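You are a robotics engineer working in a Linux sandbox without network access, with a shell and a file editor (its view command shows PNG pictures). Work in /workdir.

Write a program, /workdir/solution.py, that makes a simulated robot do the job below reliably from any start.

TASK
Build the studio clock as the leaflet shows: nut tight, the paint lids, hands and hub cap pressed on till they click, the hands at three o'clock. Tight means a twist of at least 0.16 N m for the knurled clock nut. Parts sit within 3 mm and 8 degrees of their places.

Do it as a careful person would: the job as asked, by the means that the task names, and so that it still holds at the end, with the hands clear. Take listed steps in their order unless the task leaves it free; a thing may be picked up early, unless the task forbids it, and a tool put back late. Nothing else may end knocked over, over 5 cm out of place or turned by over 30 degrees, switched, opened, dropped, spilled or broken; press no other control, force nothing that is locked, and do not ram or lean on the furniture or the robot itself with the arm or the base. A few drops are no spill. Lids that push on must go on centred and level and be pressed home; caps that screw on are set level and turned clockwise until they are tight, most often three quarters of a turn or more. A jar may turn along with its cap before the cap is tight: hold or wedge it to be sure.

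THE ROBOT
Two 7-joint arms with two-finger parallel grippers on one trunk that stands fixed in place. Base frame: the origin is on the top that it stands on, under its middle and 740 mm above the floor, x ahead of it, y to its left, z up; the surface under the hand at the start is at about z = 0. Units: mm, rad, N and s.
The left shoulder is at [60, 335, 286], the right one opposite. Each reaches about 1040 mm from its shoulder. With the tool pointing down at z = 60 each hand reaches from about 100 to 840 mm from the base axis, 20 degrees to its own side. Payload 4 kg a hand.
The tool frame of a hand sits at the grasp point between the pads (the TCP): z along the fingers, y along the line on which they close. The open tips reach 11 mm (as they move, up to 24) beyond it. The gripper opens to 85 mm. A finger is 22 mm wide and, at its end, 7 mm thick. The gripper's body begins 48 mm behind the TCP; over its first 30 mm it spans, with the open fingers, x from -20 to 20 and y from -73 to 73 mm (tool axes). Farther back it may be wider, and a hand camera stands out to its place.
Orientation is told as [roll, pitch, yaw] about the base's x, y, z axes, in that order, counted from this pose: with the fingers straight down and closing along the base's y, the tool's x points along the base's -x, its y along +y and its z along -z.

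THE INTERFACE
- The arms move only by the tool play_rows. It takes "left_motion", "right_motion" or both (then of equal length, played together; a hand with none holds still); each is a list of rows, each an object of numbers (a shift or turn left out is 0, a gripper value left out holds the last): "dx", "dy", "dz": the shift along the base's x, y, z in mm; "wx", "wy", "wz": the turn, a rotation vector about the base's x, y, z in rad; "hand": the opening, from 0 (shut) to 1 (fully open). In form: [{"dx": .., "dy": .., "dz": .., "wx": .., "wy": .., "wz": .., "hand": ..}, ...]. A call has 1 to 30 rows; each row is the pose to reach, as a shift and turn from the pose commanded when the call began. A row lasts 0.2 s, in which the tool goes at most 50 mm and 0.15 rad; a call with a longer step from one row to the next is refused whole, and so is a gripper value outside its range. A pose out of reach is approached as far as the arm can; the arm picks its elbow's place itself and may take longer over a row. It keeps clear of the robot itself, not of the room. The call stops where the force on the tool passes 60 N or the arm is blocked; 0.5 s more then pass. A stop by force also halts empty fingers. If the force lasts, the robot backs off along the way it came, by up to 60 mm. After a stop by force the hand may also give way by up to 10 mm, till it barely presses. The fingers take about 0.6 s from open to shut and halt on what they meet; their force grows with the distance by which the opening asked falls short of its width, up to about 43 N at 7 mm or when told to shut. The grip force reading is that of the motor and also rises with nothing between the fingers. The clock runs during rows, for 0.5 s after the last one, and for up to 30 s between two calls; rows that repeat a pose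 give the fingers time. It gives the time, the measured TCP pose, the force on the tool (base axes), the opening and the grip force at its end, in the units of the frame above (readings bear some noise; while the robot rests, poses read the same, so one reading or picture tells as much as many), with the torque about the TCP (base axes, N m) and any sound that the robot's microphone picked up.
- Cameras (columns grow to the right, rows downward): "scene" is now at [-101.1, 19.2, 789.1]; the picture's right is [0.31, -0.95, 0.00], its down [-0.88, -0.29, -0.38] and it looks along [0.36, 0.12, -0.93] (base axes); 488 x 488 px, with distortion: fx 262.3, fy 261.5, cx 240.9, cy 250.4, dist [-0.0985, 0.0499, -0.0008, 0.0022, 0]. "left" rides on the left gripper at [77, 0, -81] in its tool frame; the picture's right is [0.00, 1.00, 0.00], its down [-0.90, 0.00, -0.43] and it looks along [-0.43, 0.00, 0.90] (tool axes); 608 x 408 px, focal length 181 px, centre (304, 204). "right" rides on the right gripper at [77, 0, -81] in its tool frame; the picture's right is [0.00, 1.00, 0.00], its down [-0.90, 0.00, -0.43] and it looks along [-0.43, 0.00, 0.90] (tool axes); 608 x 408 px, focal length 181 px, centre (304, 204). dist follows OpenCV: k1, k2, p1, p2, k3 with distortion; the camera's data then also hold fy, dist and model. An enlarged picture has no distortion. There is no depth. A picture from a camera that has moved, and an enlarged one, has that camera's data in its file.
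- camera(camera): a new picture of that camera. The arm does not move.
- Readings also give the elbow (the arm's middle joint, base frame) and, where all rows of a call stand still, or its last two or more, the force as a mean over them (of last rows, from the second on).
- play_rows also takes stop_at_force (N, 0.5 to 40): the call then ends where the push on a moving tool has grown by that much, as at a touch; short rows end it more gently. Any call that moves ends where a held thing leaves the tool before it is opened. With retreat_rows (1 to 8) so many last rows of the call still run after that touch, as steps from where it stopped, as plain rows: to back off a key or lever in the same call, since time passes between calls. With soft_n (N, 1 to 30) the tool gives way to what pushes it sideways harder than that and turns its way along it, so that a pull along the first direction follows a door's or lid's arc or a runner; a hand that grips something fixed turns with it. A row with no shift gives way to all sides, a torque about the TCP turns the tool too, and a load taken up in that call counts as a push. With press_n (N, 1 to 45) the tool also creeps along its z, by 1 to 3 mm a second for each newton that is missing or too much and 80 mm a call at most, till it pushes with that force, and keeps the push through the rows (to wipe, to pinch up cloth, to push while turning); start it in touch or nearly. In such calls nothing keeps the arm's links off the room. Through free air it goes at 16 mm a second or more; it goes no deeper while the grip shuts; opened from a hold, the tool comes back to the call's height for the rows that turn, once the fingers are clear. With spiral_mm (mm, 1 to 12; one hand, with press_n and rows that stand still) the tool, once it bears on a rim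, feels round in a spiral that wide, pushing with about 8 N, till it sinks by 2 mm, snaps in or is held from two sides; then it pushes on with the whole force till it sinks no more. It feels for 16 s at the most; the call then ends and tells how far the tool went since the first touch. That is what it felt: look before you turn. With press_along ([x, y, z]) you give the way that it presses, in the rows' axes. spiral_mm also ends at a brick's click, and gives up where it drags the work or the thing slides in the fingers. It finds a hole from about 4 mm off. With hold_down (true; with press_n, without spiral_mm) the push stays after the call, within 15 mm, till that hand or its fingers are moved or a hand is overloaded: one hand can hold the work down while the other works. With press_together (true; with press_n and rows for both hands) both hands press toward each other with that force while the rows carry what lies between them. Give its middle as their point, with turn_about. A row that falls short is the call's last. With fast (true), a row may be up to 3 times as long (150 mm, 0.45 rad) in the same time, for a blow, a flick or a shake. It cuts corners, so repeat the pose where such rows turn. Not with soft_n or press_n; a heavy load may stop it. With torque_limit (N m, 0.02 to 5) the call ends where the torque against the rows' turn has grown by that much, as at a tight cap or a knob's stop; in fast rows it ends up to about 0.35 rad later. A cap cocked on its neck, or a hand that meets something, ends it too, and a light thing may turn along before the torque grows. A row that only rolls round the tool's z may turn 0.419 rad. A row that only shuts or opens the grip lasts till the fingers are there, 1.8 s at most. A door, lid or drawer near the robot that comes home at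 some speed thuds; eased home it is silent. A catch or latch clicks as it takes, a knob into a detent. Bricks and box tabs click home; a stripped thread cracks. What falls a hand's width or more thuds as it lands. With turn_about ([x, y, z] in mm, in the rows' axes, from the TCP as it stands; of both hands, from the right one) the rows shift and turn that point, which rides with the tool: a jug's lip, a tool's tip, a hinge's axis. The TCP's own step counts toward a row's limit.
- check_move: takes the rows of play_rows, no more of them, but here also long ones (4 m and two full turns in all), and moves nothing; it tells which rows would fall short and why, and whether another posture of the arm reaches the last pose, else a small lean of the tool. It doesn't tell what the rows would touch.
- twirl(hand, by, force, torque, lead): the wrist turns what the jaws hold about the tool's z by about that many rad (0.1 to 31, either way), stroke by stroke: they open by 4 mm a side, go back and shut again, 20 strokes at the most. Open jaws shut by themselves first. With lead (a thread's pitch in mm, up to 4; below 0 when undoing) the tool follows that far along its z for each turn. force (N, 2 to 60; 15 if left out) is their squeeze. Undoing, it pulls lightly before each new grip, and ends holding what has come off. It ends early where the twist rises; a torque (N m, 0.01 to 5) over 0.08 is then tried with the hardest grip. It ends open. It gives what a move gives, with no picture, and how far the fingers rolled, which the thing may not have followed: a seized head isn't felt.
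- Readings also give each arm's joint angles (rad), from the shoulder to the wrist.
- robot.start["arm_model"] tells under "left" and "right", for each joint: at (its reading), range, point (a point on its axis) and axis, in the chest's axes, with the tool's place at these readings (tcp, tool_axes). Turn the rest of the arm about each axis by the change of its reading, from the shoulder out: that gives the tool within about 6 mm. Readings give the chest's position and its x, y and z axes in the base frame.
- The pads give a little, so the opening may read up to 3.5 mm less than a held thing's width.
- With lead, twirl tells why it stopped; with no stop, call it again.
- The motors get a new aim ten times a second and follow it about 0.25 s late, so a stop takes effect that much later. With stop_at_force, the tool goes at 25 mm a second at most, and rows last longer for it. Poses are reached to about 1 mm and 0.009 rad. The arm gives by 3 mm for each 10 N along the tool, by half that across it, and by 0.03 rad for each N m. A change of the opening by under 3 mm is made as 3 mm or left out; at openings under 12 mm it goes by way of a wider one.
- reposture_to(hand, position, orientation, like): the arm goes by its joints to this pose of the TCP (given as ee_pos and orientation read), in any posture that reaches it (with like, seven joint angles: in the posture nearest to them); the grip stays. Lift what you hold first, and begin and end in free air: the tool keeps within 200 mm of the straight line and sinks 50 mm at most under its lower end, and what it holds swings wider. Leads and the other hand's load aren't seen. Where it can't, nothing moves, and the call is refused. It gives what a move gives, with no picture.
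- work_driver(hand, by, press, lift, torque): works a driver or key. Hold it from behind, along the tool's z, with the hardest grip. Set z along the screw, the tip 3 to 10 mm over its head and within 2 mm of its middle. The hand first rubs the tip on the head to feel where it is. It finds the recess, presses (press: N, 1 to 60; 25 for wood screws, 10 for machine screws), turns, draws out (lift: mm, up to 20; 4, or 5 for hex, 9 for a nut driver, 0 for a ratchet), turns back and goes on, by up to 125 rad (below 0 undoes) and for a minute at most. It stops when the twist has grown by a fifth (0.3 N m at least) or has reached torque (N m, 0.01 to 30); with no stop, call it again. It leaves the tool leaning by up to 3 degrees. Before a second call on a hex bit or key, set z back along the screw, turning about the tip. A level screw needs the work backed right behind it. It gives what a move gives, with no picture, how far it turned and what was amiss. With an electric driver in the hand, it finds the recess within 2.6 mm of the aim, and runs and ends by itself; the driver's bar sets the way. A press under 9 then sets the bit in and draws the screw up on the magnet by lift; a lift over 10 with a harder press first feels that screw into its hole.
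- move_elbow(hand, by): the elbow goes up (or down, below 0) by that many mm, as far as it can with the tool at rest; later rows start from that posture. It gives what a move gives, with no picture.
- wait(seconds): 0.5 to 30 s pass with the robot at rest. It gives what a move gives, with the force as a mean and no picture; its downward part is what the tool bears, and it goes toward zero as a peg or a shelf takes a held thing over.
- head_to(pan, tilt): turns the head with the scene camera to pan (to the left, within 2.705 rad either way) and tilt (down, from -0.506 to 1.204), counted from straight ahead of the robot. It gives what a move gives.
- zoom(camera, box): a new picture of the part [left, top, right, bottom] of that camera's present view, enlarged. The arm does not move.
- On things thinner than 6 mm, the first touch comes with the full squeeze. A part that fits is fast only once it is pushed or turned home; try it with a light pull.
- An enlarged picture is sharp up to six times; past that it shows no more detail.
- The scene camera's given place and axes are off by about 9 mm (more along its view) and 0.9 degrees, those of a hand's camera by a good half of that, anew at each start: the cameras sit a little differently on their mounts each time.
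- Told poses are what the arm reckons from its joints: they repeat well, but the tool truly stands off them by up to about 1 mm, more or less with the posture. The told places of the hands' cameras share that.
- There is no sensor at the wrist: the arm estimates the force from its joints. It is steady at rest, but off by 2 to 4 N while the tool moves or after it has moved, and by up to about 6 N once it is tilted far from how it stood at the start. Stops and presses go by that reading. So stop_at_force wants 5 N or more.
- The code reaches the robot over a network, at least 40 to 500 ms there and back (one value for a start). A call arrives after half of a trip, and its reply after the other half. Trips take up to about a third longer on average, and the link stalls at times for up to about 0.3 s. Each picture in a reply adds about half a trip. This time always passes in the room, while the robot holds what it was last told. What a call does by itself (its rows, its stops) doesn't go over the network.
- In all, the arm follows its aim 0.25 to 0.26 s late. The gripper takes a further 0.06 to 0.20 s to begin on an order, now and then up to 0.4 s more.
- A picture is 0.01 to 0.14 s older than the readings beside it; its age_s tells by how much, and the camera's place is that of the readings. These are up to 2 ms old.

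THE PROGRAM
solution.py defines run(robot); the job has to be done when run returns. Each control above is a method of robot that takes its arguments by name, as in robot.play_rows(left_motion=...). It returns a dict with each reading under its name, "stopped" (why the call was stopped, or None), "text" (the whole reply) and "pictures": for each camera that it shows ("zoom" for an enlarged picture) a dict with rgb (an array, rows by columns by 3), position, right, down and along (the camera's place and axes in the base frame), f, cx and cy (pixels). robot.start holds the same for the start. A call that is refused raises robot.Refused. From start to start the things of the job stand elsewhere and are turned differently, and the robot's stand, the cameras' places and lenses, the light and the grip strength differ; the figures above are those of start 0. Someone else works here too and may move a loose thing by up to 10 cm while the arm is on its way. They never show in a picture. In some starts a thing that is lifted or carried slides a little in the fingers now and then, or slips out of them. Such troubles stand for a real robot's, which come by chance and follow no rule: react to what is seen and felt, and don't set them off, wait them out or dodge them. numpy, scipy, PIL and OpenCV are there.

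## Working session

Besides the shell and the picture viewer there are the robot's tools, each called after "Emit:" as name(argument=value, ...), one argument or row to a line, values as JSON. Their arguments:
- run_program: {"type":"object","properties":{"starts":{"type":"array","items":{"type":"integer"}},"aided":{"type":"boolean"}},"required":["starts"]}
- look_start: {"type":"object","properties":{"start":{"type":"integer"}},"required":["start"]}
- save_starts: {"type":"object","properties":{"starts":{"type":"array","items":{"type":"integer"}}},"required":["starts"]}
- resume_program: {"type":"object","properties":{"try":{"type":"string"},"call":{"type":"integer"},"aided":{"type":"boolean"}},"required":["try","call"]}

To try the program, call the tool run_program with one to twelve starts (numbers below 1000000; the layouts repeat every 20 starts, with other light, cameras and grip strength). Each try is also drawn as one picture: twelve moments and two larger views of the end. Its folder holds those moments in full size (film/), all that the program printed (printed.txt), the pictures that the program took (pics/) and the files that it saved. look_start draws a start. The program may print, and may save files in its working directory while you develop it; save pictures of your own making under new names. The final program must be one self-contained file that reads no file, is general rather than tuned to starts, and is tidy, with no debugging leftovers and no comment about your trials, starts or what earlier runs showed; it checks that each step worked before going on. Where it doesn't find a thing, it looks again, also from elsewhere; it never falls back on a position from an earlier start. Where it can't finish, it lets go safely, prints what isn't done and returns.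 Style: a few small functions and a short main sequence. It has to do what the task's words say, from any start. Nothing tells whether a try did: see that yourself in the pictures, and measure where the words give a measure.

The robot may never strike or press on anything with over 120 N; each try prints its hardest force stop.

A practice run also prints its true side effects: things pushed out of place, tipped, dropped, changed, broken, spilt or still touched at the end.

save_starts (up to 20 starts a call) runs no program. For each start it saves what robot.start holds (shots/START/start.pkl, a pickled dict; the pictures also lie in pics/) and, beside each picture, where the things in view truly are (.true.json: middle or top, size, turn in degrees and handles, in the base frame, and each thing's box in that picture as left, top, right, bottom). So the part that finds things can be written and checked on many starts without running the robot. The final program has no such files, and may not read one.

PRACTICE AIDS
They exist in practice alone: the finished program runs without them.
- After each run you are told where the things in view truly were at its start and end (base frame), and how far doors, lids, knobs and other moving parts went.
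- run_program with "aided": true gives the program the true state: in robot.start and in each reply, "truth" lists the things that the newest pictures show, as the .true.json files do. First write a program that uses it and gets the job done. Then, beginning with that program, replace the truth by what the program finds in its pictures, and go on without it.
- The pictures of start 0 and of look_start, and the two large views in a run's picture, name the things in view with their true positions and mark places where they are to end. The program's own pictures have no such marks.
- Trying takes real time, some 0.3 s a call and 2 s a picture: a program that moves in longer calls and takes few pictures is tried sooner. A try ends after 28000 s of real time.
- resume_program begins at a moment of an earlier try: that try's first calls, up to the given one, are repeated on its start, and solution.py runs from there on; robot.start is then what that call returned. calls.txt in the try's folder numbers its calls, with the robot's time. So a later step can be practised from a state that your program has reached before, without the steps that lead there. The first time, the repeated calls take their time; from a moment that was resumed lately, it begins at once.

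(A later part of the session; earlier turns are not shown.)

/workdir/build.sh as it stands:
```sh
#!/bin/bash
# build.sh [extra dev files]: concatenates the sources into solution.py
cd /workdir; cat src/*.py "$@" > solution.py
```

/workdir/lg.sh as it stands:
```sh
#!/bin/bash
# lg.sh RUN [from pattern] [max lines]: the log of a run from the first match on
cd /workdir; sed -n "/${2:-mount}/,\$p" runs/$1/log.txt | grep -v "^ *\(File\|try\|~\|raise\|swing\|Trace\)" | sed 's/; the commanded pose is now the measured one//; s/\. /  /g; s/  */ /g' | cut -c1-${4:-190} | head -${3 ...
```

```bash
cd /workdir && ./lg.sh 077_start130 "#562" 60 170 | grep -v "seek_clock\|find_clock\|crossing\|press 4\|press 3" | head -48; echo; grep -B3 -A1 "hover right brown" runs/077_start137/log.txt | sed 's/  */ /g' | cut -c1-420 | sed -n 5p; grep -n "swing\|choose" runs/077_start137/log.txt | awk -F: -v n=$(grep -n "#622" runs/077_start137/log.txt | head -1 | cut -d: -f1) '$1<n && $1>n-25' | sed 's/  */ /g' | cut -c1-150
```

```text
 recover teal lid #562 t1099
 grip 39 -> [237.91 151.7 47.62 -1.57 0.1 ] F[-1.6 1.3 0.4] o39.1 
 look_for teal lid #564 t1107
 stance_over left [221.87 366.52 82 1.05 0.32]
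 loc sight_clock v145 s0.92 [ 268.55 305.88 -0.1 -147.69 0.08] d [ 0.07 0.14 -0.56] 0.1
 loc offset v146 s0.30 [ 225 372.37 24.1 -147.69 0 ] d [-0.79 -1.13 0 ] 0.0
 sits True
 tamp teal lid #575 t1133
 stance_over left [221.8 366.57 82 1.05 0.32]
 loc sight_clock v147 s0.87 [ 268.65 305.64 -0.1 -147.7 0.16] d [ 0.1 -0.25 -0 ] -0.0
 lower 0.2 [221.66 365.97 49.26 1.05 0.32] F[-0.3 1.9 0.8] o0.0 
 press 22 None [221.7 366.42 24.34 1.05 0.33] F[ 0.2 3.1 22.8] o0.0 
 press 22 None [221.7 366.37 24.3 1.05 0.34] F[ 0.1 2.2 22.7] o0.0 
 press 1.5 None [221.67 366.5 24.59 1.05 0.35] F[-1.2 1.9 2.4] o0.0 
 grip 12 -> [221.48 366.42 25.29 1.05 0.35] F[-0.2 4.2 4.6] o12.2 
 grip 40 -> [221.82 365.39 81.95 1.05 0.32] F[0.3 0.9 0.6] o39.9 
 !! TROUBLE the teal lid does not go home
 recover teal lid #589 t1165
 look_for teal lid #590 t1166
 stance_over left [220.92 366.07 82 1.05 0.32]
 loc sight_clock v150 s0.91 [ 268.55 305.69 0.02 -146.77 0.12] d [-0.19 -0.37 -0.19] 0.0
 loc offset v151 s0.44 [ 223.29 370.41 24.22 -146.77 0 ] d [-1.43 -2.19 0 ] 0.0
 sits False
 survey #599 t1186
 survey hour 0.93[304 117.] minute 0.85[349 147.] brown 0.88[168 -40.] black 0.84[390 20.] purple 0.84[ 182 -126.] blue 0.82[477 -39.] white 0.74[336 38.] grey 0.73[ 431 
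 bring teal lid #619 t1220
 choose 1.0 right [230.83 108.94 9.42 -1.31 0.2 ] [224.7 372.97 33.22 -1.51 0.2 ] final True 
 refind True 0.79 [235.55 108.33 6.81 0 0 ]
 choose 1.0 right [235.46 108.69 15.81 -1.31 0.2 ] [224.7 372.97 33.22 -1.51 0.2 ] final True 
 take teal lid #625 t1234
 lower -0.3 [235.07 108.56 47.48 -1.31 0.2 ] F[-0.6 -0.1 -2 ] o35.0 
 loc measure v152 s0.92 [234.97 109.07 9.12 0 0 ] d [-0.58 0.74 2.31] 0.0
 lower 0.1 [234.97 108.46 15.98 -1.31 0.2 ] F[-0.8 -0.8 -1.1] o35.0 
 grip 0 -> [235.07 108.56 16.18 -1.31 0.2 ] F[-0.7 -0.8 -0.8] o23.6 
 hover right teal lid #631 t1246
 loc check_hold v153 s0.52 [225.38 372.69 76.03 -11.72 0.16] d [ 0.69 -0.07 0 ] 0.0
 held v154 s0.59 [ 0.04 0.77 -0.12] [-0.01 0.01 -0 ]
 loc sight_clock v155 s0.93 [ 268.91 305.79 -0.15 -147.09 0.06] d [ 0.35 0.1 -0.17] -0.3
 insert right teal lid #634 t1251
 lower -0.1 [224.94 373.33 35.18 -1.52 0.2 ] F[-1.6 -0.7 -0.5] o23.6 
 press 17 None [225.47 373.69 33.39 -1.52 0.22] F[-2.5 -3 16.7] o23.6 heard: snap
 press 1.5 None [225.35 373.14 32.9 -1.51 0.22] F[-0.1 1.2 2.3] o23.6 
 grip 30 -> [224.75 371.64 29.7 -1.51 0.22] F[-2.5 -0.1 -1.2] o30.4 
 move fell short [224.35 371.74 87.4 -1.51 0.22] F[-0.2 0.8 -0.6] o30.4 q[ 1.1 1.07 -0.62 0.87 0.54 1.11 0.06]
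 loc sight_clock v156 s0.92 [ 269.05 305.42 -0.5 -146.74 0.06] d [ 0.14 -0.36 -0.35] 0.3
 loc offset v157 s0.68 [ 225.46 372.29 23.7 -146.74 0 ] d [ 0.29 -0.03 0 ] 0.0
 sits True

 move fell short [206.77 209.87 90.16 -0.52 -0.32] F[ 0.4 -1.5 0.1] o23.5 right hand out of reach, approached as far as the arm can: row 2 (row 2: the arm would meet the other arm; short by 8.0 mm and 0.087 rad) q[ 1.16 0.96 -0.68 1.2 0.82 1.41 0.71]
580: choose 2.0 left [97.39 56.79 8.96 3.67 -0.32] [286.93 319.71 33.37 1.88 -0.32] final True 
582: swing left [212.19 726.46]
583: swing right [ 380. -335.]
584: choose 2.3 right [94.88 59.95 9. -2.09 -0.32] [287.11 319.67 33.37 0.83 -0.32] final True 
587: choose 2.0 right [93.77 61.12 9.53 -2.36 -0.32] [287.11 319.67 33.37 0.83 -0.32] final True 
```

```bash
cd /workdir && ./build.sh && cmp solution.py tmp/clean_077.py && echo same; grep -n -i "truth\|open(\|pickle\|LOG\|debug\|trial run\|RESUME" solution.py; grep -n "print(" solution.py; tail -14 solution.py
```

```text
same
178:    red, green, blue = np.moveaxis(np.log(np.asarray(rgb, np.float32) + 20), -1, 0)
450:        return np.r_[np.sign(miss) * np.sqrt(np.log1p((3 * miss / reach) ** 2)) / 2, numbers]
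1890:            print(f"The {part.name} does not seem to be in its place.")
1892:        print(f"Stopped: {trouble}. Not fitted:", ", ".join(part.name for part in STEPS if part not in bench.built))
            arm.park()


def run(robot):
    bench = Bench(robot)
    try:
        prepare(bench)
        for part in STEPS:
            mount(bench, part)
        for part in inspect(bench):
            print(f"The {part.name} does not seem to be in its place.")
    except Exception as trouble:
        print(f"Stopped: {trouble}. Not fitted:", ", ".join(part.name for part in STEPS if part not in bench.built))
    withdraw(bench)
```

Emit:
run_program(
  starts=[141,142,144,145,146,148,150,151,152,155,156,158],
)

```text
start 141: the program ran to its end; ended at 1796 s after 891 calls; force stops 0; side effects: none; picture: runs/078_start141/film.png
truly, at the start (base frame, mm): clock back middle [228.0, 162.0, 15.0], turned -10.0 degrees; clock movement middle [531.0, -337.0, 31.0], turned 68.0 degrees; rubber gasket middle [228.0, -40.0, 17.0], turned -93.0 degrees; wooden palette middle [316.0, 457.0, 34.0], turned 12.0 degrees; brass washer middle [278.0, -42.0, 17.0], turned -93.0 degrees; knurled clock nut middle [327.0, -18.0, 13.0], turned -137.0 degrees; yellow paint lid middle [133.0, -38.0, 11.0], turned -134.0 degrees; orange paint lid middle [125.0, -282.0, 11.0], turned -86.0 degrees; red paint lid middle [328.0, -272.0, 11.0], turned -77.0 degrees; pink paint lid middle [364.0, -131.0, 11.0], turned -86.0 degrees; purple paint lid middle [275.0, -359.0, 11.0], turned -26.0 degrees; blue paint lid middle [325.0, -200.0, 11.0], turned 141.0 degrees; teal paint lid middle [248.0, -131.0, 11.0], turned -104.0 degrees; green paint lid middle [478.0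, -155.0, 11.0], turned -84.0 degrees; brown paint lid middle [186.0, -275.0, 11.0], turned 160.0 degrees; black paint lid middle [371.0, -226.0, 11.0], turned -95.0 degrees
truly, at the end (base frame, mm): clock back middle [229.0, 160.0, 15.0], turned 3.0 degrees; wooden palette middle [192.0, 157.0, 26.0], turned 3.0 degrees; brass washer middle [228.0, 159.0, 31.0], turned -162.0 degrees; knurled clock nut middle [228.0, 159.0, 36.0], turned 96.0 degrees; yellow paint lid middle [223.0, 239.0, 36.0], turned -70.0 degrees; orange paint lid middle [264.0, 231.0, 36.0], turned -172.0 degrees; red paint lid middle [295.0, 203.0, 36.0], turned -60.0 degrees; pink paint lid middle [308.0, 164.0, 36.0], turned -52.0 degrees; purple paint lid middle [300.0, 124.0, 36.0], turned -29.0 degrees; blue paint lid middle [272.0, 93.0, 36.0], turned 174.0 degrees; teal paint lid middle [233.0, 79.0, 36.0], turned -71.0 degrees; green paint lid middle [193.0, 88.0, 36.0], turned -59.0 degrees; brown paint lid middle [162.0, 115.0, 36.0], turned 89.0 degrees; black paint lid middle [148.0, 154.0, 36.0], turned -77.0 degrees; grey paint lid middle [157.0, 195.0, 36.0], turned -94.0 degrees; white paint lid middle [184.0, 226.0, 36.0], turned 42.0 degrees

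start 142: the program ran to its end; ended at 1182 s after 709 calls; force stops 0; side effects: none; picture: runs/078_start142/film.png
truly, at the start (base frame, mm): clock back middle [290.0, 256.0, 15.0], turned 140.0 degrees; clock movement middle [569.0, -76.0, 31.0], turned -99.0 degrees; rubber gasket middle [240.0, 40.0, 17.0], turned -90.0 degrees; wooden palette middle [259.0, 558.0, 34.0], turned -12.0 degrees; brass washer middle [290.0, 40.0, 17.0], turned -90.0 degrees; knurled clock nut middle [337.0, 40.0, 13.0], turned -90.0 degrees; yellow paint lid middle [220.0, -52.0, 11.0], turned -110.0 degrees; orange paint lid middle [181.0, -171.0, 11.0], turned 54.0 degrees; red paint lid middle [229.0, -106.0, 11.0], turned -160.0 degrees; pink paint lid middle [367.0, -51.0, 11.0], turned -89.0 degrees; purple paint lid middle [259.0, -177.0, 11.0], turned 125.0 degrees; blue paint lid middle [356.0, -132.0, 11.0], turned -94.0 degrees; teal paint lid middle [269.0, -39.0, 11.0], turned 31.0 degrees; green paint lid middle [462.0, -66.0, 11.0], turned -91.0 degrees; brown paint lid middle [113.0, -41.0, 11.0], turned -38.0 degrees; black paint lid middle [400.0, -124.0, 11.0], turned -54.0 degrees
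truly, at the end (base frame, mm): wooden palette middle [264.0, 231.0, 26.0], turned 45.0 degrees; brass washer middle [290.0, 257.0, 31.0], turned -135.0 degrees; knurled clock nut middle [290.0, 257.0, 36.0], turned -178.0 degrees; yellow paint lid middle [233.0, 313.0, 36.0], turned -109.0 degrees; orange paint lid middle [269.0, 334.0, 36.0], turned 68.0 degrees; red paint lid middle [311.0, 334.0, 36.0], turned -145.0 degrees; pink paint lid middle [346.0, 313.0, 36.0], turned -29.0 degrees; purple paint lid middle [367.0, 277.0, 36.0], turned 80.0 degrees; blue paint lid middle [367.0, 236.0, 36.0], turned -80.0 degrees; teal paint lid middle [346.0, 200.0, 36.0], turned 16.0 degrees; green paint lid middle [310.0, 179.0, 36.0], turned -76.0 degrees; brown paint lid middle [269.0, 179.0, 36.0], turned 112.0 degrees; black paint lid middle [233.0, 200.0, 36.0], turned -24.0 degrees; grey paint lid middle [212.0, 236.0, 36.0], turned 74.0 degrees; white paint lid middle [213.0, 278.0, 36.0], turned -117.0 degrees; short clock hand middle [299.0, 266.0, 48.0], turned 45.0 degrees

start 144: the program ran to its end; ended at 1494 s after 744 calls; force stops 0; side effects: none; picture: runs/078_start144/film.png
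truly, at the start (base frame, mm): clock back middle [293.0, 301.0, 15.0], turned 169.0 degrees; clock movement middle [497.0, -18.0, 31.0], turned 139.0 degrees; rubber gasket middle [129.0, 105.0, 17.0], turned -92.0 degrees; wooden palette middle [306.0, 604.0, 34.0], turned -2.0 degrees; brass washer middle [179.0, 103.0, 17.0], turned -92.0 degrees; knurled clock nut middle [223.0, 127.0, 13.0], turned 125.0 degrees; yellow paint lid middle [151.0, 19.0, 11.0], turned -108.0 degrees; orange paint lid middle [154.0, -166.0, 11.0], turned 116.0 degrees; red paint lid middle [401.0, -175.0, 11.0], turned -166.0 degrees; pink paint lid middle [353.0, 19.0, 11.0], turned -74.0 degrees; purple paint lid middle [268.0, -96.0, 11.0], turned -80.0 degrees; blue paint lid middle [458.0, 58.0, 11.0], turned -94.0 degrees; teal paint lid middle [249.0, -6.0, 11.0], turned -81.0 degrees; green paint lid middle [399.0, 19.0, 11.0], turned -68.0 degrees; brown paint lid middle [296.0, 9.0, 11.0], turned -176.0 degrees; black paint lid middle [396.0, -89.0, 11.0], turned 119.0 degrees
truly, at the end (base frame, mm): clock back middle [295.0, 303.0, 15.0], turned -122.0 degrees; wooden palette middle [314.0, 334.0, 26.0], turned -122.0 degrees; brass washer middle [295.0, 303.0, 31.0], turned 161.0 degrees; knurled clock nut middle [295.0, 303.0, 36.0], turned 44.0 degrees; yellow paint lid middle [362.0, 260.0, 36.0], turned -95.0 degrees; orange paint lid middle [332.0, 232.0, 36.0], turned -171.0 degrees; red paint lid middle [292.0, 223.0, 36.0], turned -139.0 degrees; pink paint lid middle [252.0, 236.0, 36.0], turned -77.0 degrees; purple paint lid middle [224.0, 266.0, 36.0], turned -113.0 degrees; blue paint lid middle [215.0, 306.0, 36.0], turned -66.0 degrees; teal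 paint lid middle [227.0, 346.0, 36.0], turned -68.0 degrees; green paint lid middle [258.0, 374.0, 36.0], turned -71.0 degrees; brown paint lid middle [298.0, 383.0, 36.0], turned -179.0 degrees; black paint lid middle [338.0, 371.0, 36.0], turned 131.0 degrees; grey paint lid middle [366.0, 340.0, 36.0], turned -158.0 degrees; white paint lid middle [375.0, 300.0, 36.0], turned -71.0 degrees

start 145: the program ran to its end; ended at 1632 s after 911 calls; force stops 0; side effects: none; picture: runs/078_start145/film.png
truly, at the start (base frame, mm): clock back middle [297.0, 248.0, 15.0], turned -64.0 degrees; clock movement middle [496.0, -143.0, 31.0], turned 103.0 degrees; rubber gasket middle [226.0, 38.0, 17.0], turned -87.0 degrees; wooden palette middle [275.0, 524.0, 34.0], turned -7.0 degrees; brass washer middle [275.0, 41.0, 17.0], turned -87.0 degrees; knurled clock nut middle [337.0, 2.0, 13.0], turned -110.0 degrees; yellow paint lid middle [110.0, 11.0, 11.0], turned 61.0 degrees; orange paint lid middle [155.0, -96.0, 11.0], turned -76.0 degrees; red paint lid middle [253.0, -46.0, 11.0], turned 73.0 degrees; pink paint lid middle [368.0, -49.0, 11.0], turned -91.0 degrees; purple paint lid middle [375.0, -201.0, 11.0], turned 38.0 degrees; blue paint lid middle [370.0, -151.0, 11.0], turned 2.0 degrees; teal paint lid middle [303.0, -50.0, 11.0], turned -99.0 degrees; green paint lid middle [414.0, -52.0, 11.0], turned -93.0 degrees; brown paint lid middle [282.0, -178.0, 11.0], turned 65.0 degrees; black paint lid middle [485.0, -78.0, 11.0], turned -96.0 degrees
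truly, at the end (base frame, mm): clock back middle [298.0, 246.0, 15.0], turned 14.0 degrees; wooden palette middle [263.0, 237.0, 26.0], turned 15.0 degrees; brass washer middle [298.0, 247.0, 31.0], turned -136.0 degrees; knurled clock nut middle [298.0, 247.0, 36.0], turned -48.0 degrees; yellow paint lid middle [278.0, 324.0, 36.0], turned 16.0 degrees; orange paint lid middle [319.0, 324.0, 36.0], turned -122.0 degrees; red paint lid middle [355.0, 303.0, 36.0], turned 73.0 degrees; pink paint lid middle [376.0, 267.0, 36.0], turned -31.0 degrees; purple paint lid middle [375.0, 226.0, 36.0], turned -7.0 degrees; blue paint lid middle [355.0, 190.0, 36.0], turned 31.0 degrees; teal paint lid middle [319.0, 169.0, 36.0], turned -85.0 degrees; green paint lid middle [277.0, 169.0, 36.0], turned -124.0 degrees; brown paint lid middle [241.0, 190.0, 36.0], turned 49.0 degrees; black paint lid middle [221.0, 226.0, 36.0], turned -96.0 degrees; grey paint lid middle [221.0, 268.0, 36.0], turned -176.0 degrees; white paint lid middle [242.0, 303.0, 36.0], turned 36.0 degrees

start 146: the program ran to its end; ended at 1343 s after 768 calls; force stops 0; side effects: none; picture: runs/078_start146/film.png
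truly, at the start (base frame, mm): clock back middle [241.0, 215.0, 15.0], turned -169.0 degrees; clock movement middle [629.0, -180.0, 31.0], turned -173.0 degrees; rubber gasket middle [171.0, 6.0, 17.0], turned -94.0 degrees; wooden palette middle [245.0, 517.0, 34.0], turned 1.0 degrees; brass washer middle [221.0, 2.0, 17.0], turned -94.0 degrees; knurled clock nut middle [210.0, 46.0, 13.0], turned -35.0 degrees; yellow paint lid middle [119.0, -18.0, 11.0], turned 101.0 degrees; orange paint lid middle [202.0, -282.0, 11.0], turned 112.0 degrees; red paint lid middle [247.0, -116.0, 11.0], turned -101.0 degrees; pink paint lid middle [356.0, -96.0, 11.0], turned -97.0 degrees; purple paint lid middle [193.0, -234.0, 11.0], turned -146.0 degrees; blue paint lid middle [360.0, -182.0, 11.0], turned 165.0 degrees; teal paint lid middle [309.0, -85.0, 11.0], turned -89.0 degrees; green paint lid middle [474.0, -101.0, 11.0], turned -67.0 degrees; brown paint lid middle [125.0, -121.0, 11.0], turned -125.0 degrees; black paint lid middle [418.0, -199.0, 11.0], turned 172.0 degrees
truly, at the end (base frame, mm): clock back middle [243.0, 217.0, 15.0], turned -118.0 degrees; wooden palette middle [260.0, 248.0, 26.0], turned -118.0 degrees; brass washer middle [242.0, 216.0, 31.0], turned 1.0 degrees; knurled clock nut middle [242.0, 216.0, 36.0], turned -49.0 degrees; yellow paint lid middle [313.0, 178.0, 36.0], turned 88.0 degrees; orange paint lid middle [284.0, 148.0, 36.0], turned -171.0 degrees; red paint lid middle [245.0, 136.0, 36.0], turned -99.0 degrees; pink paint lid middle [204.0, 146.0, 36.0], turned -97.0 degrees; purple paint lid middle [174.0, 174.0, 36.0], turned -160.0 degrees; blue paint lid middle [162.0, 214.0, 36.0], turned -119.0 degrees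; teal paint lid middle [172.0, 254.0, 36.0], turned 152.0 degrees; green paint lid middle [200.0, 284.0, 36.0], turned -6.0 degrees; brown paint lid middle [240.0, 296.0, 36.0], turned 162.0 degrees; black paint lid middle [280.0, 287.0, 36.0], turned -141.0 degrees; grey paint lid middle [311.0, 258.0, 36.0], turned -71.0 degrees; white paint lid middle [322.0, 219.0, 36.0], turned -14.0 degrees

start 148: the program ran to its end; ended at 1315 s after 745 calls; force stops 0; side effects: none; picture: runs/078_start148/film.png
truly, at the start (base frame, mm): clock back middle [243.0, 162.0, 15.0], turned 27.0 degrees; clock movement middle [430.0, -307.0, 31.0], turned -45.0 degrees; rubber gasket middle [200.0, -55.0, 17.0], turned -90.0 degrees; wooden palette middle [319.0, 474.0, 34.0], turned -14.0 degrees; brass washer middle [250.0, -56.0, 17.0], turned -90.0 degrees; knurled clock nut middle [249.0, -95.0, 13.0], turned 59.0 degrees; yellow paint lid middle [187.0, -143.0, 11.0], turned -101.0 degrees; orange paint lid middle [70.0, -208.0, 11.0], turned -90.0 degrees; red paint lid middle [356.0, -283.0, 11.0], turned -83.0 degrees; pink paint lid middle [361.0, -154.0, 11.0], turned -101.0 degrees; purple paint lid middle [260.0, -233.0, 11.0], turned -95.0 degrees; blue paint lid middle [470.0, -184.0, 11.0], turned -65.0 degrees; teal paint lid middle [318.0, -142.0, 11.0], turned -98.0 degrees; green paint lid middle [420.0, -136.0, 11.0], turned -89.0 degrees; brown paint lid middle [204.0, -231.0, 11.0], turned 167.0 degrees; black paint lid middle [383.0, -230.0, 11.0], turned -80.0 degrees
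truly, at the end (base frame, mm): clock back middle [245.0, 162.0, 15.0], turned 29.0 degrees; wooden palette middle [214.0, 144.0, 26.0], turned 30.0 degrees; brass washer middle [245.0, 162.0, 31.0], turned -151.0 degrees; knurled clock nut middle [245.0, 162.0, 36.0], turned 33.0 degrees; yellow paint lid middle [205.0, 232.0, 36.0], turned -161.0 degrees; orange paint lid middle [245.0, 242.0, 36.0], turned -165.0 degrees; red paint lid middle [285.0, 231.0, 36.0], turned -83.0 degrees; pink paint lid middle [314.0, 202.0, 36.0], turned -55.0 degrees; purple paint lid middle [325.0, 162.0, 36.0], turned -36.0 degrees; blue paint lid middle [314.0, 122.0, 36.0], turned -49.0 degrees; teal paint lid middle [285.0, 93.0, 36.0], turned -159.0 degrees; green paint lid middle [245.0, 82.0, 36.0], turned -59.0 degrees; brown paint lid middle [205.0, 93.0, 36.0], turned -163.0 degrees; black paint lid middle [176.0, 122.0, 36.0], turned -94.0 degrees; grey paint lid middle [165.0, 162.0, 36.0], turned -57.0 degrees; white paint lid middle [176.0, 202.0, 36.0], turned 134.0 degrees

start 150: the program ran to its end; ended at 1588 s after 729 calls; force stops 0; side effects: none; picture: runs/078_start150/film.png
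truly, at the start (base frame, mm): clock back middle [266.0, 307.0, 15.0], turned -82.0 degrees; clock movement middle [501.0, -125.0, 31.0], turned -172.0 degrees; rubber gasket middle [158.0, 125.0, 17.0], turned -90.0 degrees; wooden palette middle [286.0, 552.0, 34.0], turned 3.0 degrees; brass washer middle [208.0, 125.0, 17.0], turned -90.0 degrees; knurled clock nut middle [255.0, 124.0, 13.0], turned -90.0 degrees; yellow paint lid middle [102.0, 16.0, 11.0], turned 134.0 degrees; orange paint lid middle [122.0, -165.0, 11.0], turned 11.0 degrees; red paint lid middle [322.0, -182.0, 11.0], turned 153.0 degrees; pink paint lid middle [465.0, 94.0, 11.0], turned 120.0 degrees; purple paint lid middle [181.0, -129.0, 11.0], turned -34.0 degrees; blue paint lid middle [477.0, -38.0, 11.0], turned -103.0 degrees; teal paint lid middle [240.0, 14.0, 11.0], turned -89.0 degrees; green paint lid middle [343.0, -18.0, 11.0], turned -111.0 degrees; brown paint lid middle [166.0, -42.0, 11.0], turned 54.0 degrees; black paint lid middle [391.0, 19.0, 11.0], turned -121.0 degrees
truly, at the end (base frame, mm): clock back middle [266.0, 309.0, 15.0], turned -167.0 degrees; clock movement middle [267.0, 303.0, 35.0], turned -167.0 degrees; wooden palette middle [301.0, 317.0, 26.0], turned -167.0 degrees; brass washer middle [266.0, 309.0, 31.0], turned 161.0 degrees; knurled clock nut middle [265.0, 309.0, 36.0], turned -80.0 degrees; yellow paint lid middle [283.0, 231.0, 36.0], turned 71.0 degrees; orange paint lid middle [242.0, 232.0, 36.0], turned 144.0 degrees; red paint lid middle [207.0, 255.0, 36.0], turned 166.0 degrees; pink paint lid middle [188.0, 291.0, 36.0], turned 57.0 degrees; purple paint lid middle [189.0, 333.0, 36.0], turned -66.0 degrees; blue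 paint lid middle [212.0, 368.0, 36.0], turned -57.0 degrees; teal paint lid middle [248.0, 387.0, 36.0], turned -92.0 degrees; green paint lid middle [290.0, 385.0, 36.0], turned -84.0 degrees; brown paint lid middle [325.0, 363.0, 36.0], turned 97.0 degrees; black paint lid middle [344.0, 326.0, 36.0], turned -109.0 degrees; grey paint lid middle [342.0, 285.0, 36.0], turned -99.0 degrees

start 151: the program ran to its end; ended at 1245 s after 716 calls; force stops 0; side effects: none; picture: runs/078_start151/film.png
truly, at the start (base frame, mm): clock back middle [300.0, 218.0, 15.0], turned 170.0 degrees; clock movement middle [575.0, -75.0, 31.0], turned 148.0 degrees; rubber gasket middle [240.0, 40.0, 17.0], turned -90.0 degrees; wooden palette middle [252.0, 501.0, 34.0], turned 1.0 degrees; brass washer middle [290.0, 40.0, 17.0], turned -90.0 degrees; knurled clock nut middle [337.0, 8.0, 13.0], turned -114.0 degrees; yellow paint lid middle [115.0, 15.0, 11.0], turned 127.0 degrees; orange paint lid middle [267.0, -95.0, 11.0], turned -48.0 degrees; red paint lid middle [466.0, -106.0, 11.0], turned 123.0 degrees; pink paint lid middle [346.0, -52.0, 11.0], turned -86.0 degrees; purple paint lid middle [335.0, -200.0, 11.0], turned -116.0 degrees; blue paint lid middle [278.0, -153.0, 11.0], turned 89.0 degrees; teal paint lid middle [175.0, -34.0, 11.0], turned -120.0 degrees; green paint lid middle [462.0, -49.0, 11.0], turned 87.0 degrees; brown paint lid middle [192.0, -82.0, 11.0], turned -116.0 degrees; black paint lid middle [417.0, -130.0, 11.0], turned -100.0 degrees
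truly, at the end (base frame, mm): clock back middle [300.0, 217.0, 15.0], turned -143.0 degrees; wooden palette middle [329.0, 238.0, 26.0], turned -143.0 degrees; brass washer middle [300.0, 216.0, 31.0], turned 37.0 degrees; knurled clock nut middle [300.0, 216.0, 36.0], turned -104.0 degrees; yellow paint lid middle [349.0, 153.0, 36.0], turned -167.0 degrees; orange paint lid middle [311.0, 137.0, 36.0], turned -101.0 degrees; red paint lid middle [269.0, 143.0, 36.0], turned 129.0 degrees; pink paint lid middle [237.0, 168.0, 36.0], turned -52.0 degrees; purple paint lid middle [221.0, 206.0, 36.0], turned -109.0 degrees; blue paint lid middle [227.0, 247.0, 36.0], turned 65.0 degrees; teal paint lid middle [252.0, 280.0, 36.0], turned -158.0 degrees; green paint lid middle [290.0, 296.0, 36.0], turned 108.0 degrees; brown paint lid middle [331.0, 290.0, 36.0], turned -124.0 degrees; black paint lid middle [364.0, 265.0, 36.0], turned -93.0 degrees; grey paint lid middle [380.0, 227.0, 36.0], turned -164.0 degrees; white paint lid middle [374.0, 186.0, 36.0], turned -45.0 degrees

start 152: the program ran to its end; ended at 1315 s after 754 calls; force stops 0; side effects: none; picture: runs/078_start152/film.png
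truly, at the start (base frame, mm): clock back middle [202.0, 125.0, 15.0], turned 81.0 degrees; clock movement middle [438.0, 49.0, 31.0], turned 22.0 degrees; rubber gasket middle [240.0, -60.0, 17.0], turned -90.0 degrees; wooden palette middle [286.0, 411.0, 34.0], turned 8.0 degrees; brass washer middle [290.0, -60.0, 17.0], turned -90.0 degrees; knurled clock nut middle [348.0, -67.0, 13.0], turned -75.0 degrees; yellow paint lid middle [187.0, -37.0, 11.0], turned -120.0 degrees; orange paint lid middle [207.0, -299.0, 11.0], turned -74.0 degrees; red paint lid middle [299.0, -324.0, 11.0], turned 47.0 degrees; pink paint lid middle [372.0, -155.0, 11.0], turned -98.0 degrees; purple paint lid middle [225.0, -197.0, 11.0], turned -166.0 degrees; blue paint lid middle [322.0, -242.0, 11.0], turned -110.0 degrees; teal paint lid middle [306.0, -149.0, 11.0], turned -82.0 degrees; green paint lid middle [535.0, -120.0, 11.0], turned -20.0 degrees; brown paint lid middle [69.0, -143.0, 11.0], turned -75.0 degrees; black paint lid middle [457.0, -185.0, 11.0], turned -100.0 degrees
truly, at the end (base frame, mm): clock back middle [202.0, 123.0, 15.0], turned -122.0 degrees; wooden palette middle [221.0, 152.0, 26.0], turned -122.0 degrees; brass washer middle [203.0, 122.0, 31.0], turned -4.0 degrees; knurled clock nut middle [202.0, 122.0, 36.0], turned -94.0 degrees; yellow paint lid middle [270.0, 80.0, 36.0], turned -122.0 degrees; orange paint lid middle [240.0, 51.0, 36.0], turned -1.0 degrees; red paint lid middle [200.0, 42.0, 36.0], turned 91.0 degrees; pink paint lid middle [160.0, 54.0, 36.0], turned -115.0 degrees; purple paint lid middle [132.0, 84.0, 36.0], turned -137.0 degrees; blue paint lid middle [122.0, 125.0, 36.0], turned -80.0 degrees; teal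 paint lid middle [135.0, 164.0, 36.0], turned -83.0 degrees; green paint lid middle [165.0, 193.0, 36.0], turned -21.0 degrees; brown paint lid middle [205.0, 202.0, 36.0], turned 180.0 degrees; black paint lid middle [245.0, 190.0, 36.0], turned -101.0 degrees; grey paint lid middle [273.0, 159.0, 36.0], turned 130.0 degrees; white paint lid middle [282.0, 119.0, 36.0], turned -113.0 degrees

start 155: the program ran to its end; ended at 682 s after 324 calls; force stops 0; side effects: none; picture: runs/078_start155/film.png
truly, at the start (base frame, mm): clock back middle [266.0, 281.0, 15.0], turned 168.0 degrees; clock movement middle [512.0, -130.0, 31.0], turned -149.0 degrees; rubber gasket middle [218.0, 58.0, 17.0], turned -92.0 degrees; wooden palette middle [306.0, 560.0, 34.0], turned 7.0 degrees; brass washer middle [268.0, 56.0, 17.0], turned -92.0 degrees; knurled clock nut middle [315.0, 55.0, 13.0], turned -92.0 degrees; yellow paint lid middle [152.0, -86.0, 11.0], turned -10.0 degrees; orange paint lid middle [359.0, -223.0, 11.0], turned 70.0 degrees; red paint lid middle [342.0, -173.0, 11.0], turned 68.0 degrees; pink paint lid middle [350.0, -66.0, 11.0], turned -85.0 degrees; purple paint lid middle [225.0, -279.0, 11.0], turned 23.0 degrees; blue paint lid middle [231.0, -45.0, 11.0], turned 50.0 degrees; teal paint lid middle [295.0, -37.0, 11.0], turned -97.0 degrees; green paint lid middle [431.0, -36.0, 11.0], turned -68.0 degrees; brown paint lid middle [279.0, -159.0, 11.0], turned -78.0 degrees; black paint lid middle [512.0, -43.0, 11.0], turned -114.0 degrees
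truly, at the end (base frame, mm): clock back middle [266.0, 281.0, 15.0], turned 168.0 degrees; clock movement middle [264.0, 276.0, 35.0], turned 169.0 degrees; rubber gasket middle [219.0, 71.0, 14.0], turned -89.0 degrees; wooden palette middle [306.0, 560.0, 34.0], turned 7.0 degrees; brass washer middle [268.0, 56.0, 17.0], turned -92.0 degrees; knurled clock nut middle [315.0, 55.0, 13.0], turned -92.0 degrees; yellow paint lid middle [152.0, -86.0, 11.0], turned -10.0 degrees; orange paint lid middle [359.0, -223.0, 11.0], turned 70.0 degrees; red paint lid middle [342.0, -173.0, 11.0], turned 68.0 degrees; pink paint lid middle [350.0, -66.0, 11.0], turned -85.0 degrees; purple paint lid middle [225.0, -279.0, 11.0], turned 23.0 degrees; blue paint lid middle [231.0, -45.0, 11.0], turned 50.0 degrees; teal paint lid middle [295.0, -37.0, 11.0], turned -97.0 degrees; green paint lid middle [431.0, -36.0, 11.0], turned -68.0 degrees; brown paint lid middle [279.0, -159.0, 11.0], turned -78.0 degrees; black paint lid middle [512.0, -43.0, 11.0], turned -114.0 degrees
Stopped: the gasket is not where it was. Not fitted: gasket, palette, washer, nut, pink lid, red lid, orange lid, yellow lid, green lid, teal lid, blue lid, purple lid, white lid, grey lid, black lid, brown lid, hour hand, minute hand, hub cap

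start 156: the program ran to its end; ended at 1556 s after 754 calls; force stops 0; side effects: none; picture: runs/078_start156/film.png
truly, at the start (base frame, mm): clock back middle [320.0, 275.0, 15.0], turned 160.0 degrees; clock movement middle [594.0, -90.0, 31.0], turned -40.0 degrees; rubber gasket middle [240.0, 40.0, 17.0], turned -90.0 degrees; wooden palette middle [247.0, 574.0, 34.0], turned -22.0 degrees; brass washer middle [290.0, 40.0, 17.0], turned -90.0 degrees; knurled clock nut middle [336.0, 51.0, 13.0], turned -37.0 degrees; yellow paint lid middle [210.0, -108.0, 11.0], turned -91.0 degrees; orange paint lid middle [105.0, -195.0, 11.0], turned 42.0 degrees; red paint lid middle [226.0, -195.0, 11.0], turned -119.0 degrees; pink paint lid middle [256.0, -65.0, 11.0], turned -102.0 degrees; purple paint lid middle [277.0, -182.0, 11.0], turned 168.0 degrees; blue paint lid middle [476.0, -111.0, 11.0], turned -98.0 degrees; teal paint lid middle [351.0, -80.0, 11.0], turned -93.0 degrees; green paint lid middle [434.0, -35.0, 11.0], turned -109.0 degrees; black paint lid middle [378.0, -171.0, 11.0], turned 119.0 degrees; grey paint lid middle [523.0, -222.0, 11.0], turned 111.0 degrees
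truly, at the end (base frame, mm): wooden palette middle [340.0, 303.0, 26.0], turned -124.0 degrees; knurled clock nut middle [319.0, 273.0, 36.0], turned -105.0 degrees; yellow paint lid middle [386.0, 229.0, 36.0], turned -69.0 degrees; orange paint lid middle [355.0, 201.0, 36.0], turned -7.0 degrees; red paint lid middle [314.0, 193.0, 36.0], turned -138.0 degrees; pink paint lid middle [275.0, 207.0, 36.0], turned -46.0 degrees; purple paint lid middle [248.0, 238.0, 36.0], turned 136.0 degrees; blue paint lid middle [240.0, 279.0, 36.0], turned -87.0 degrees; teal paint lid middle [253.0, 318.0, 36.0], turned -72.0 degrees; green paint lid middle [284.0, 345.0, 36.0], turned -113.0 degrees; brown paint lid middle [71.0, -37.0, 11.0], turned -134.0 degrees; black paint lid middle [364.0, 340.0, 36.0], turned 176.0 degrees; grey paint lid middle [391.0, 308.0, 36.0], turned 124.0 degrees; white paint lid middle [399.0, 268.0, 36.0], turned -94.0 degrees; short clock hand middle [385.0, 42.0, 12.0], turned -90.0 degrees; long clock hand middle [432.0, 41.0, 12.0], turned -180.0 degrees
Stopped: the right arm was stopped: fell short. Not fitted: brown lid, hour hand, minute hand, hub cap

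start 158: the program ran to its end; ended at 1754 s after 957 calls; force stops 0; side effects: none; picture: runs/078_start158/film.png
truly, at the start (base frame, mm): clock back middle [186.0, 149.0, 15.0], turned 15.0 degrees; clock movement middle [430.0, 174.0, 31.0], turned 146.0 degrees; rubber gasket middle [218.0, -60.0, 17.0], turned -91.0 degrees; wooden palette middle [340.0, 423.0, 34.0], turned -7.0 degrees; brass washer middle [268.0, -61.0, 17.0], turned -91.0 degrees; knurled clock nut middle [244.0, -10.0, 11.0], turned 149.0 degrees; yellow paint lid middle [162.0, -78.0, 11.0], turned 61.0 degrees; orange paint lid middle [200.0, -161.0, 11.0], turned -109.0 degrees; red paint lid middle [224.0, -274.0, 11.0], turned 75.0 degrees; pink paint lid middle [339.0, -142.0, 11.0], turned 25.0 degrees; purple paint lid middle [285.0, -327.0, 11.0], turned 157.0 degrees; blue paint lid middle [362.0, -214.0, 11.0], turned -138.0 degrees; teal paint lid middle [263.0, -142.0, 11.0], turned -93.0 degrees; green paint lid middle [472.0, -148.0, 11.0], turned -62.0 degrees; brown paint lid middle [251.0, -212.0, 11.0], turned -112.0 degrees; black paint lid middle [422.0, -151.0, 11.0], turned 18.0 degrees
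truly, at the end (base frame, mm): clock back middle [185.0, 148.0, 15.0], turned 24.0 degrees; wooden palette middle [152.0, 133.0, 26.0], turned 24.0 degrees; brass washer middle [186.0, 148.0, 31.0], turned -7.0 degrees; knurled clock nut middle [186.0, 148.0, 36.0], turned 132.0 degrees; yellow paint lid middle [152.0, 221.0, 36.0], turned -35.0 degrees; orange paint lid middle [193.0, 227.0, 36.0], turned -145.0 degrees; red paint lid middle [232.0, 213.0, 36.0], turned 84.0 degrees; pink paint lid middle [258.0, 181.0, 36.0], turned 19.0 degrees; purple paint lid middle [265.0, 140.0, 36.0], turned -163.0 degrees; blue paint lid middle [250.0, 101.0, 36.0], turned -99.0 degrees; teal paint lid middle [218.0, 75.0, 36.0], turned -156.0 degrees; green paint lid middle [177.0, 68.0, 36.0], turned 67.0 degrees; brown paint lid middle [139.0, 83.0, 36.0], turned -58.0 degrees; black paint lid middle [112.0, 115.0, 36.0], turned 27.0 degrees; grey paint lid middle [106.0, 156.0, 36.0], turned -28.0 degrees; white paint lid middle [120.0, 194.0, 36.0], turned -85.0 degrees
```

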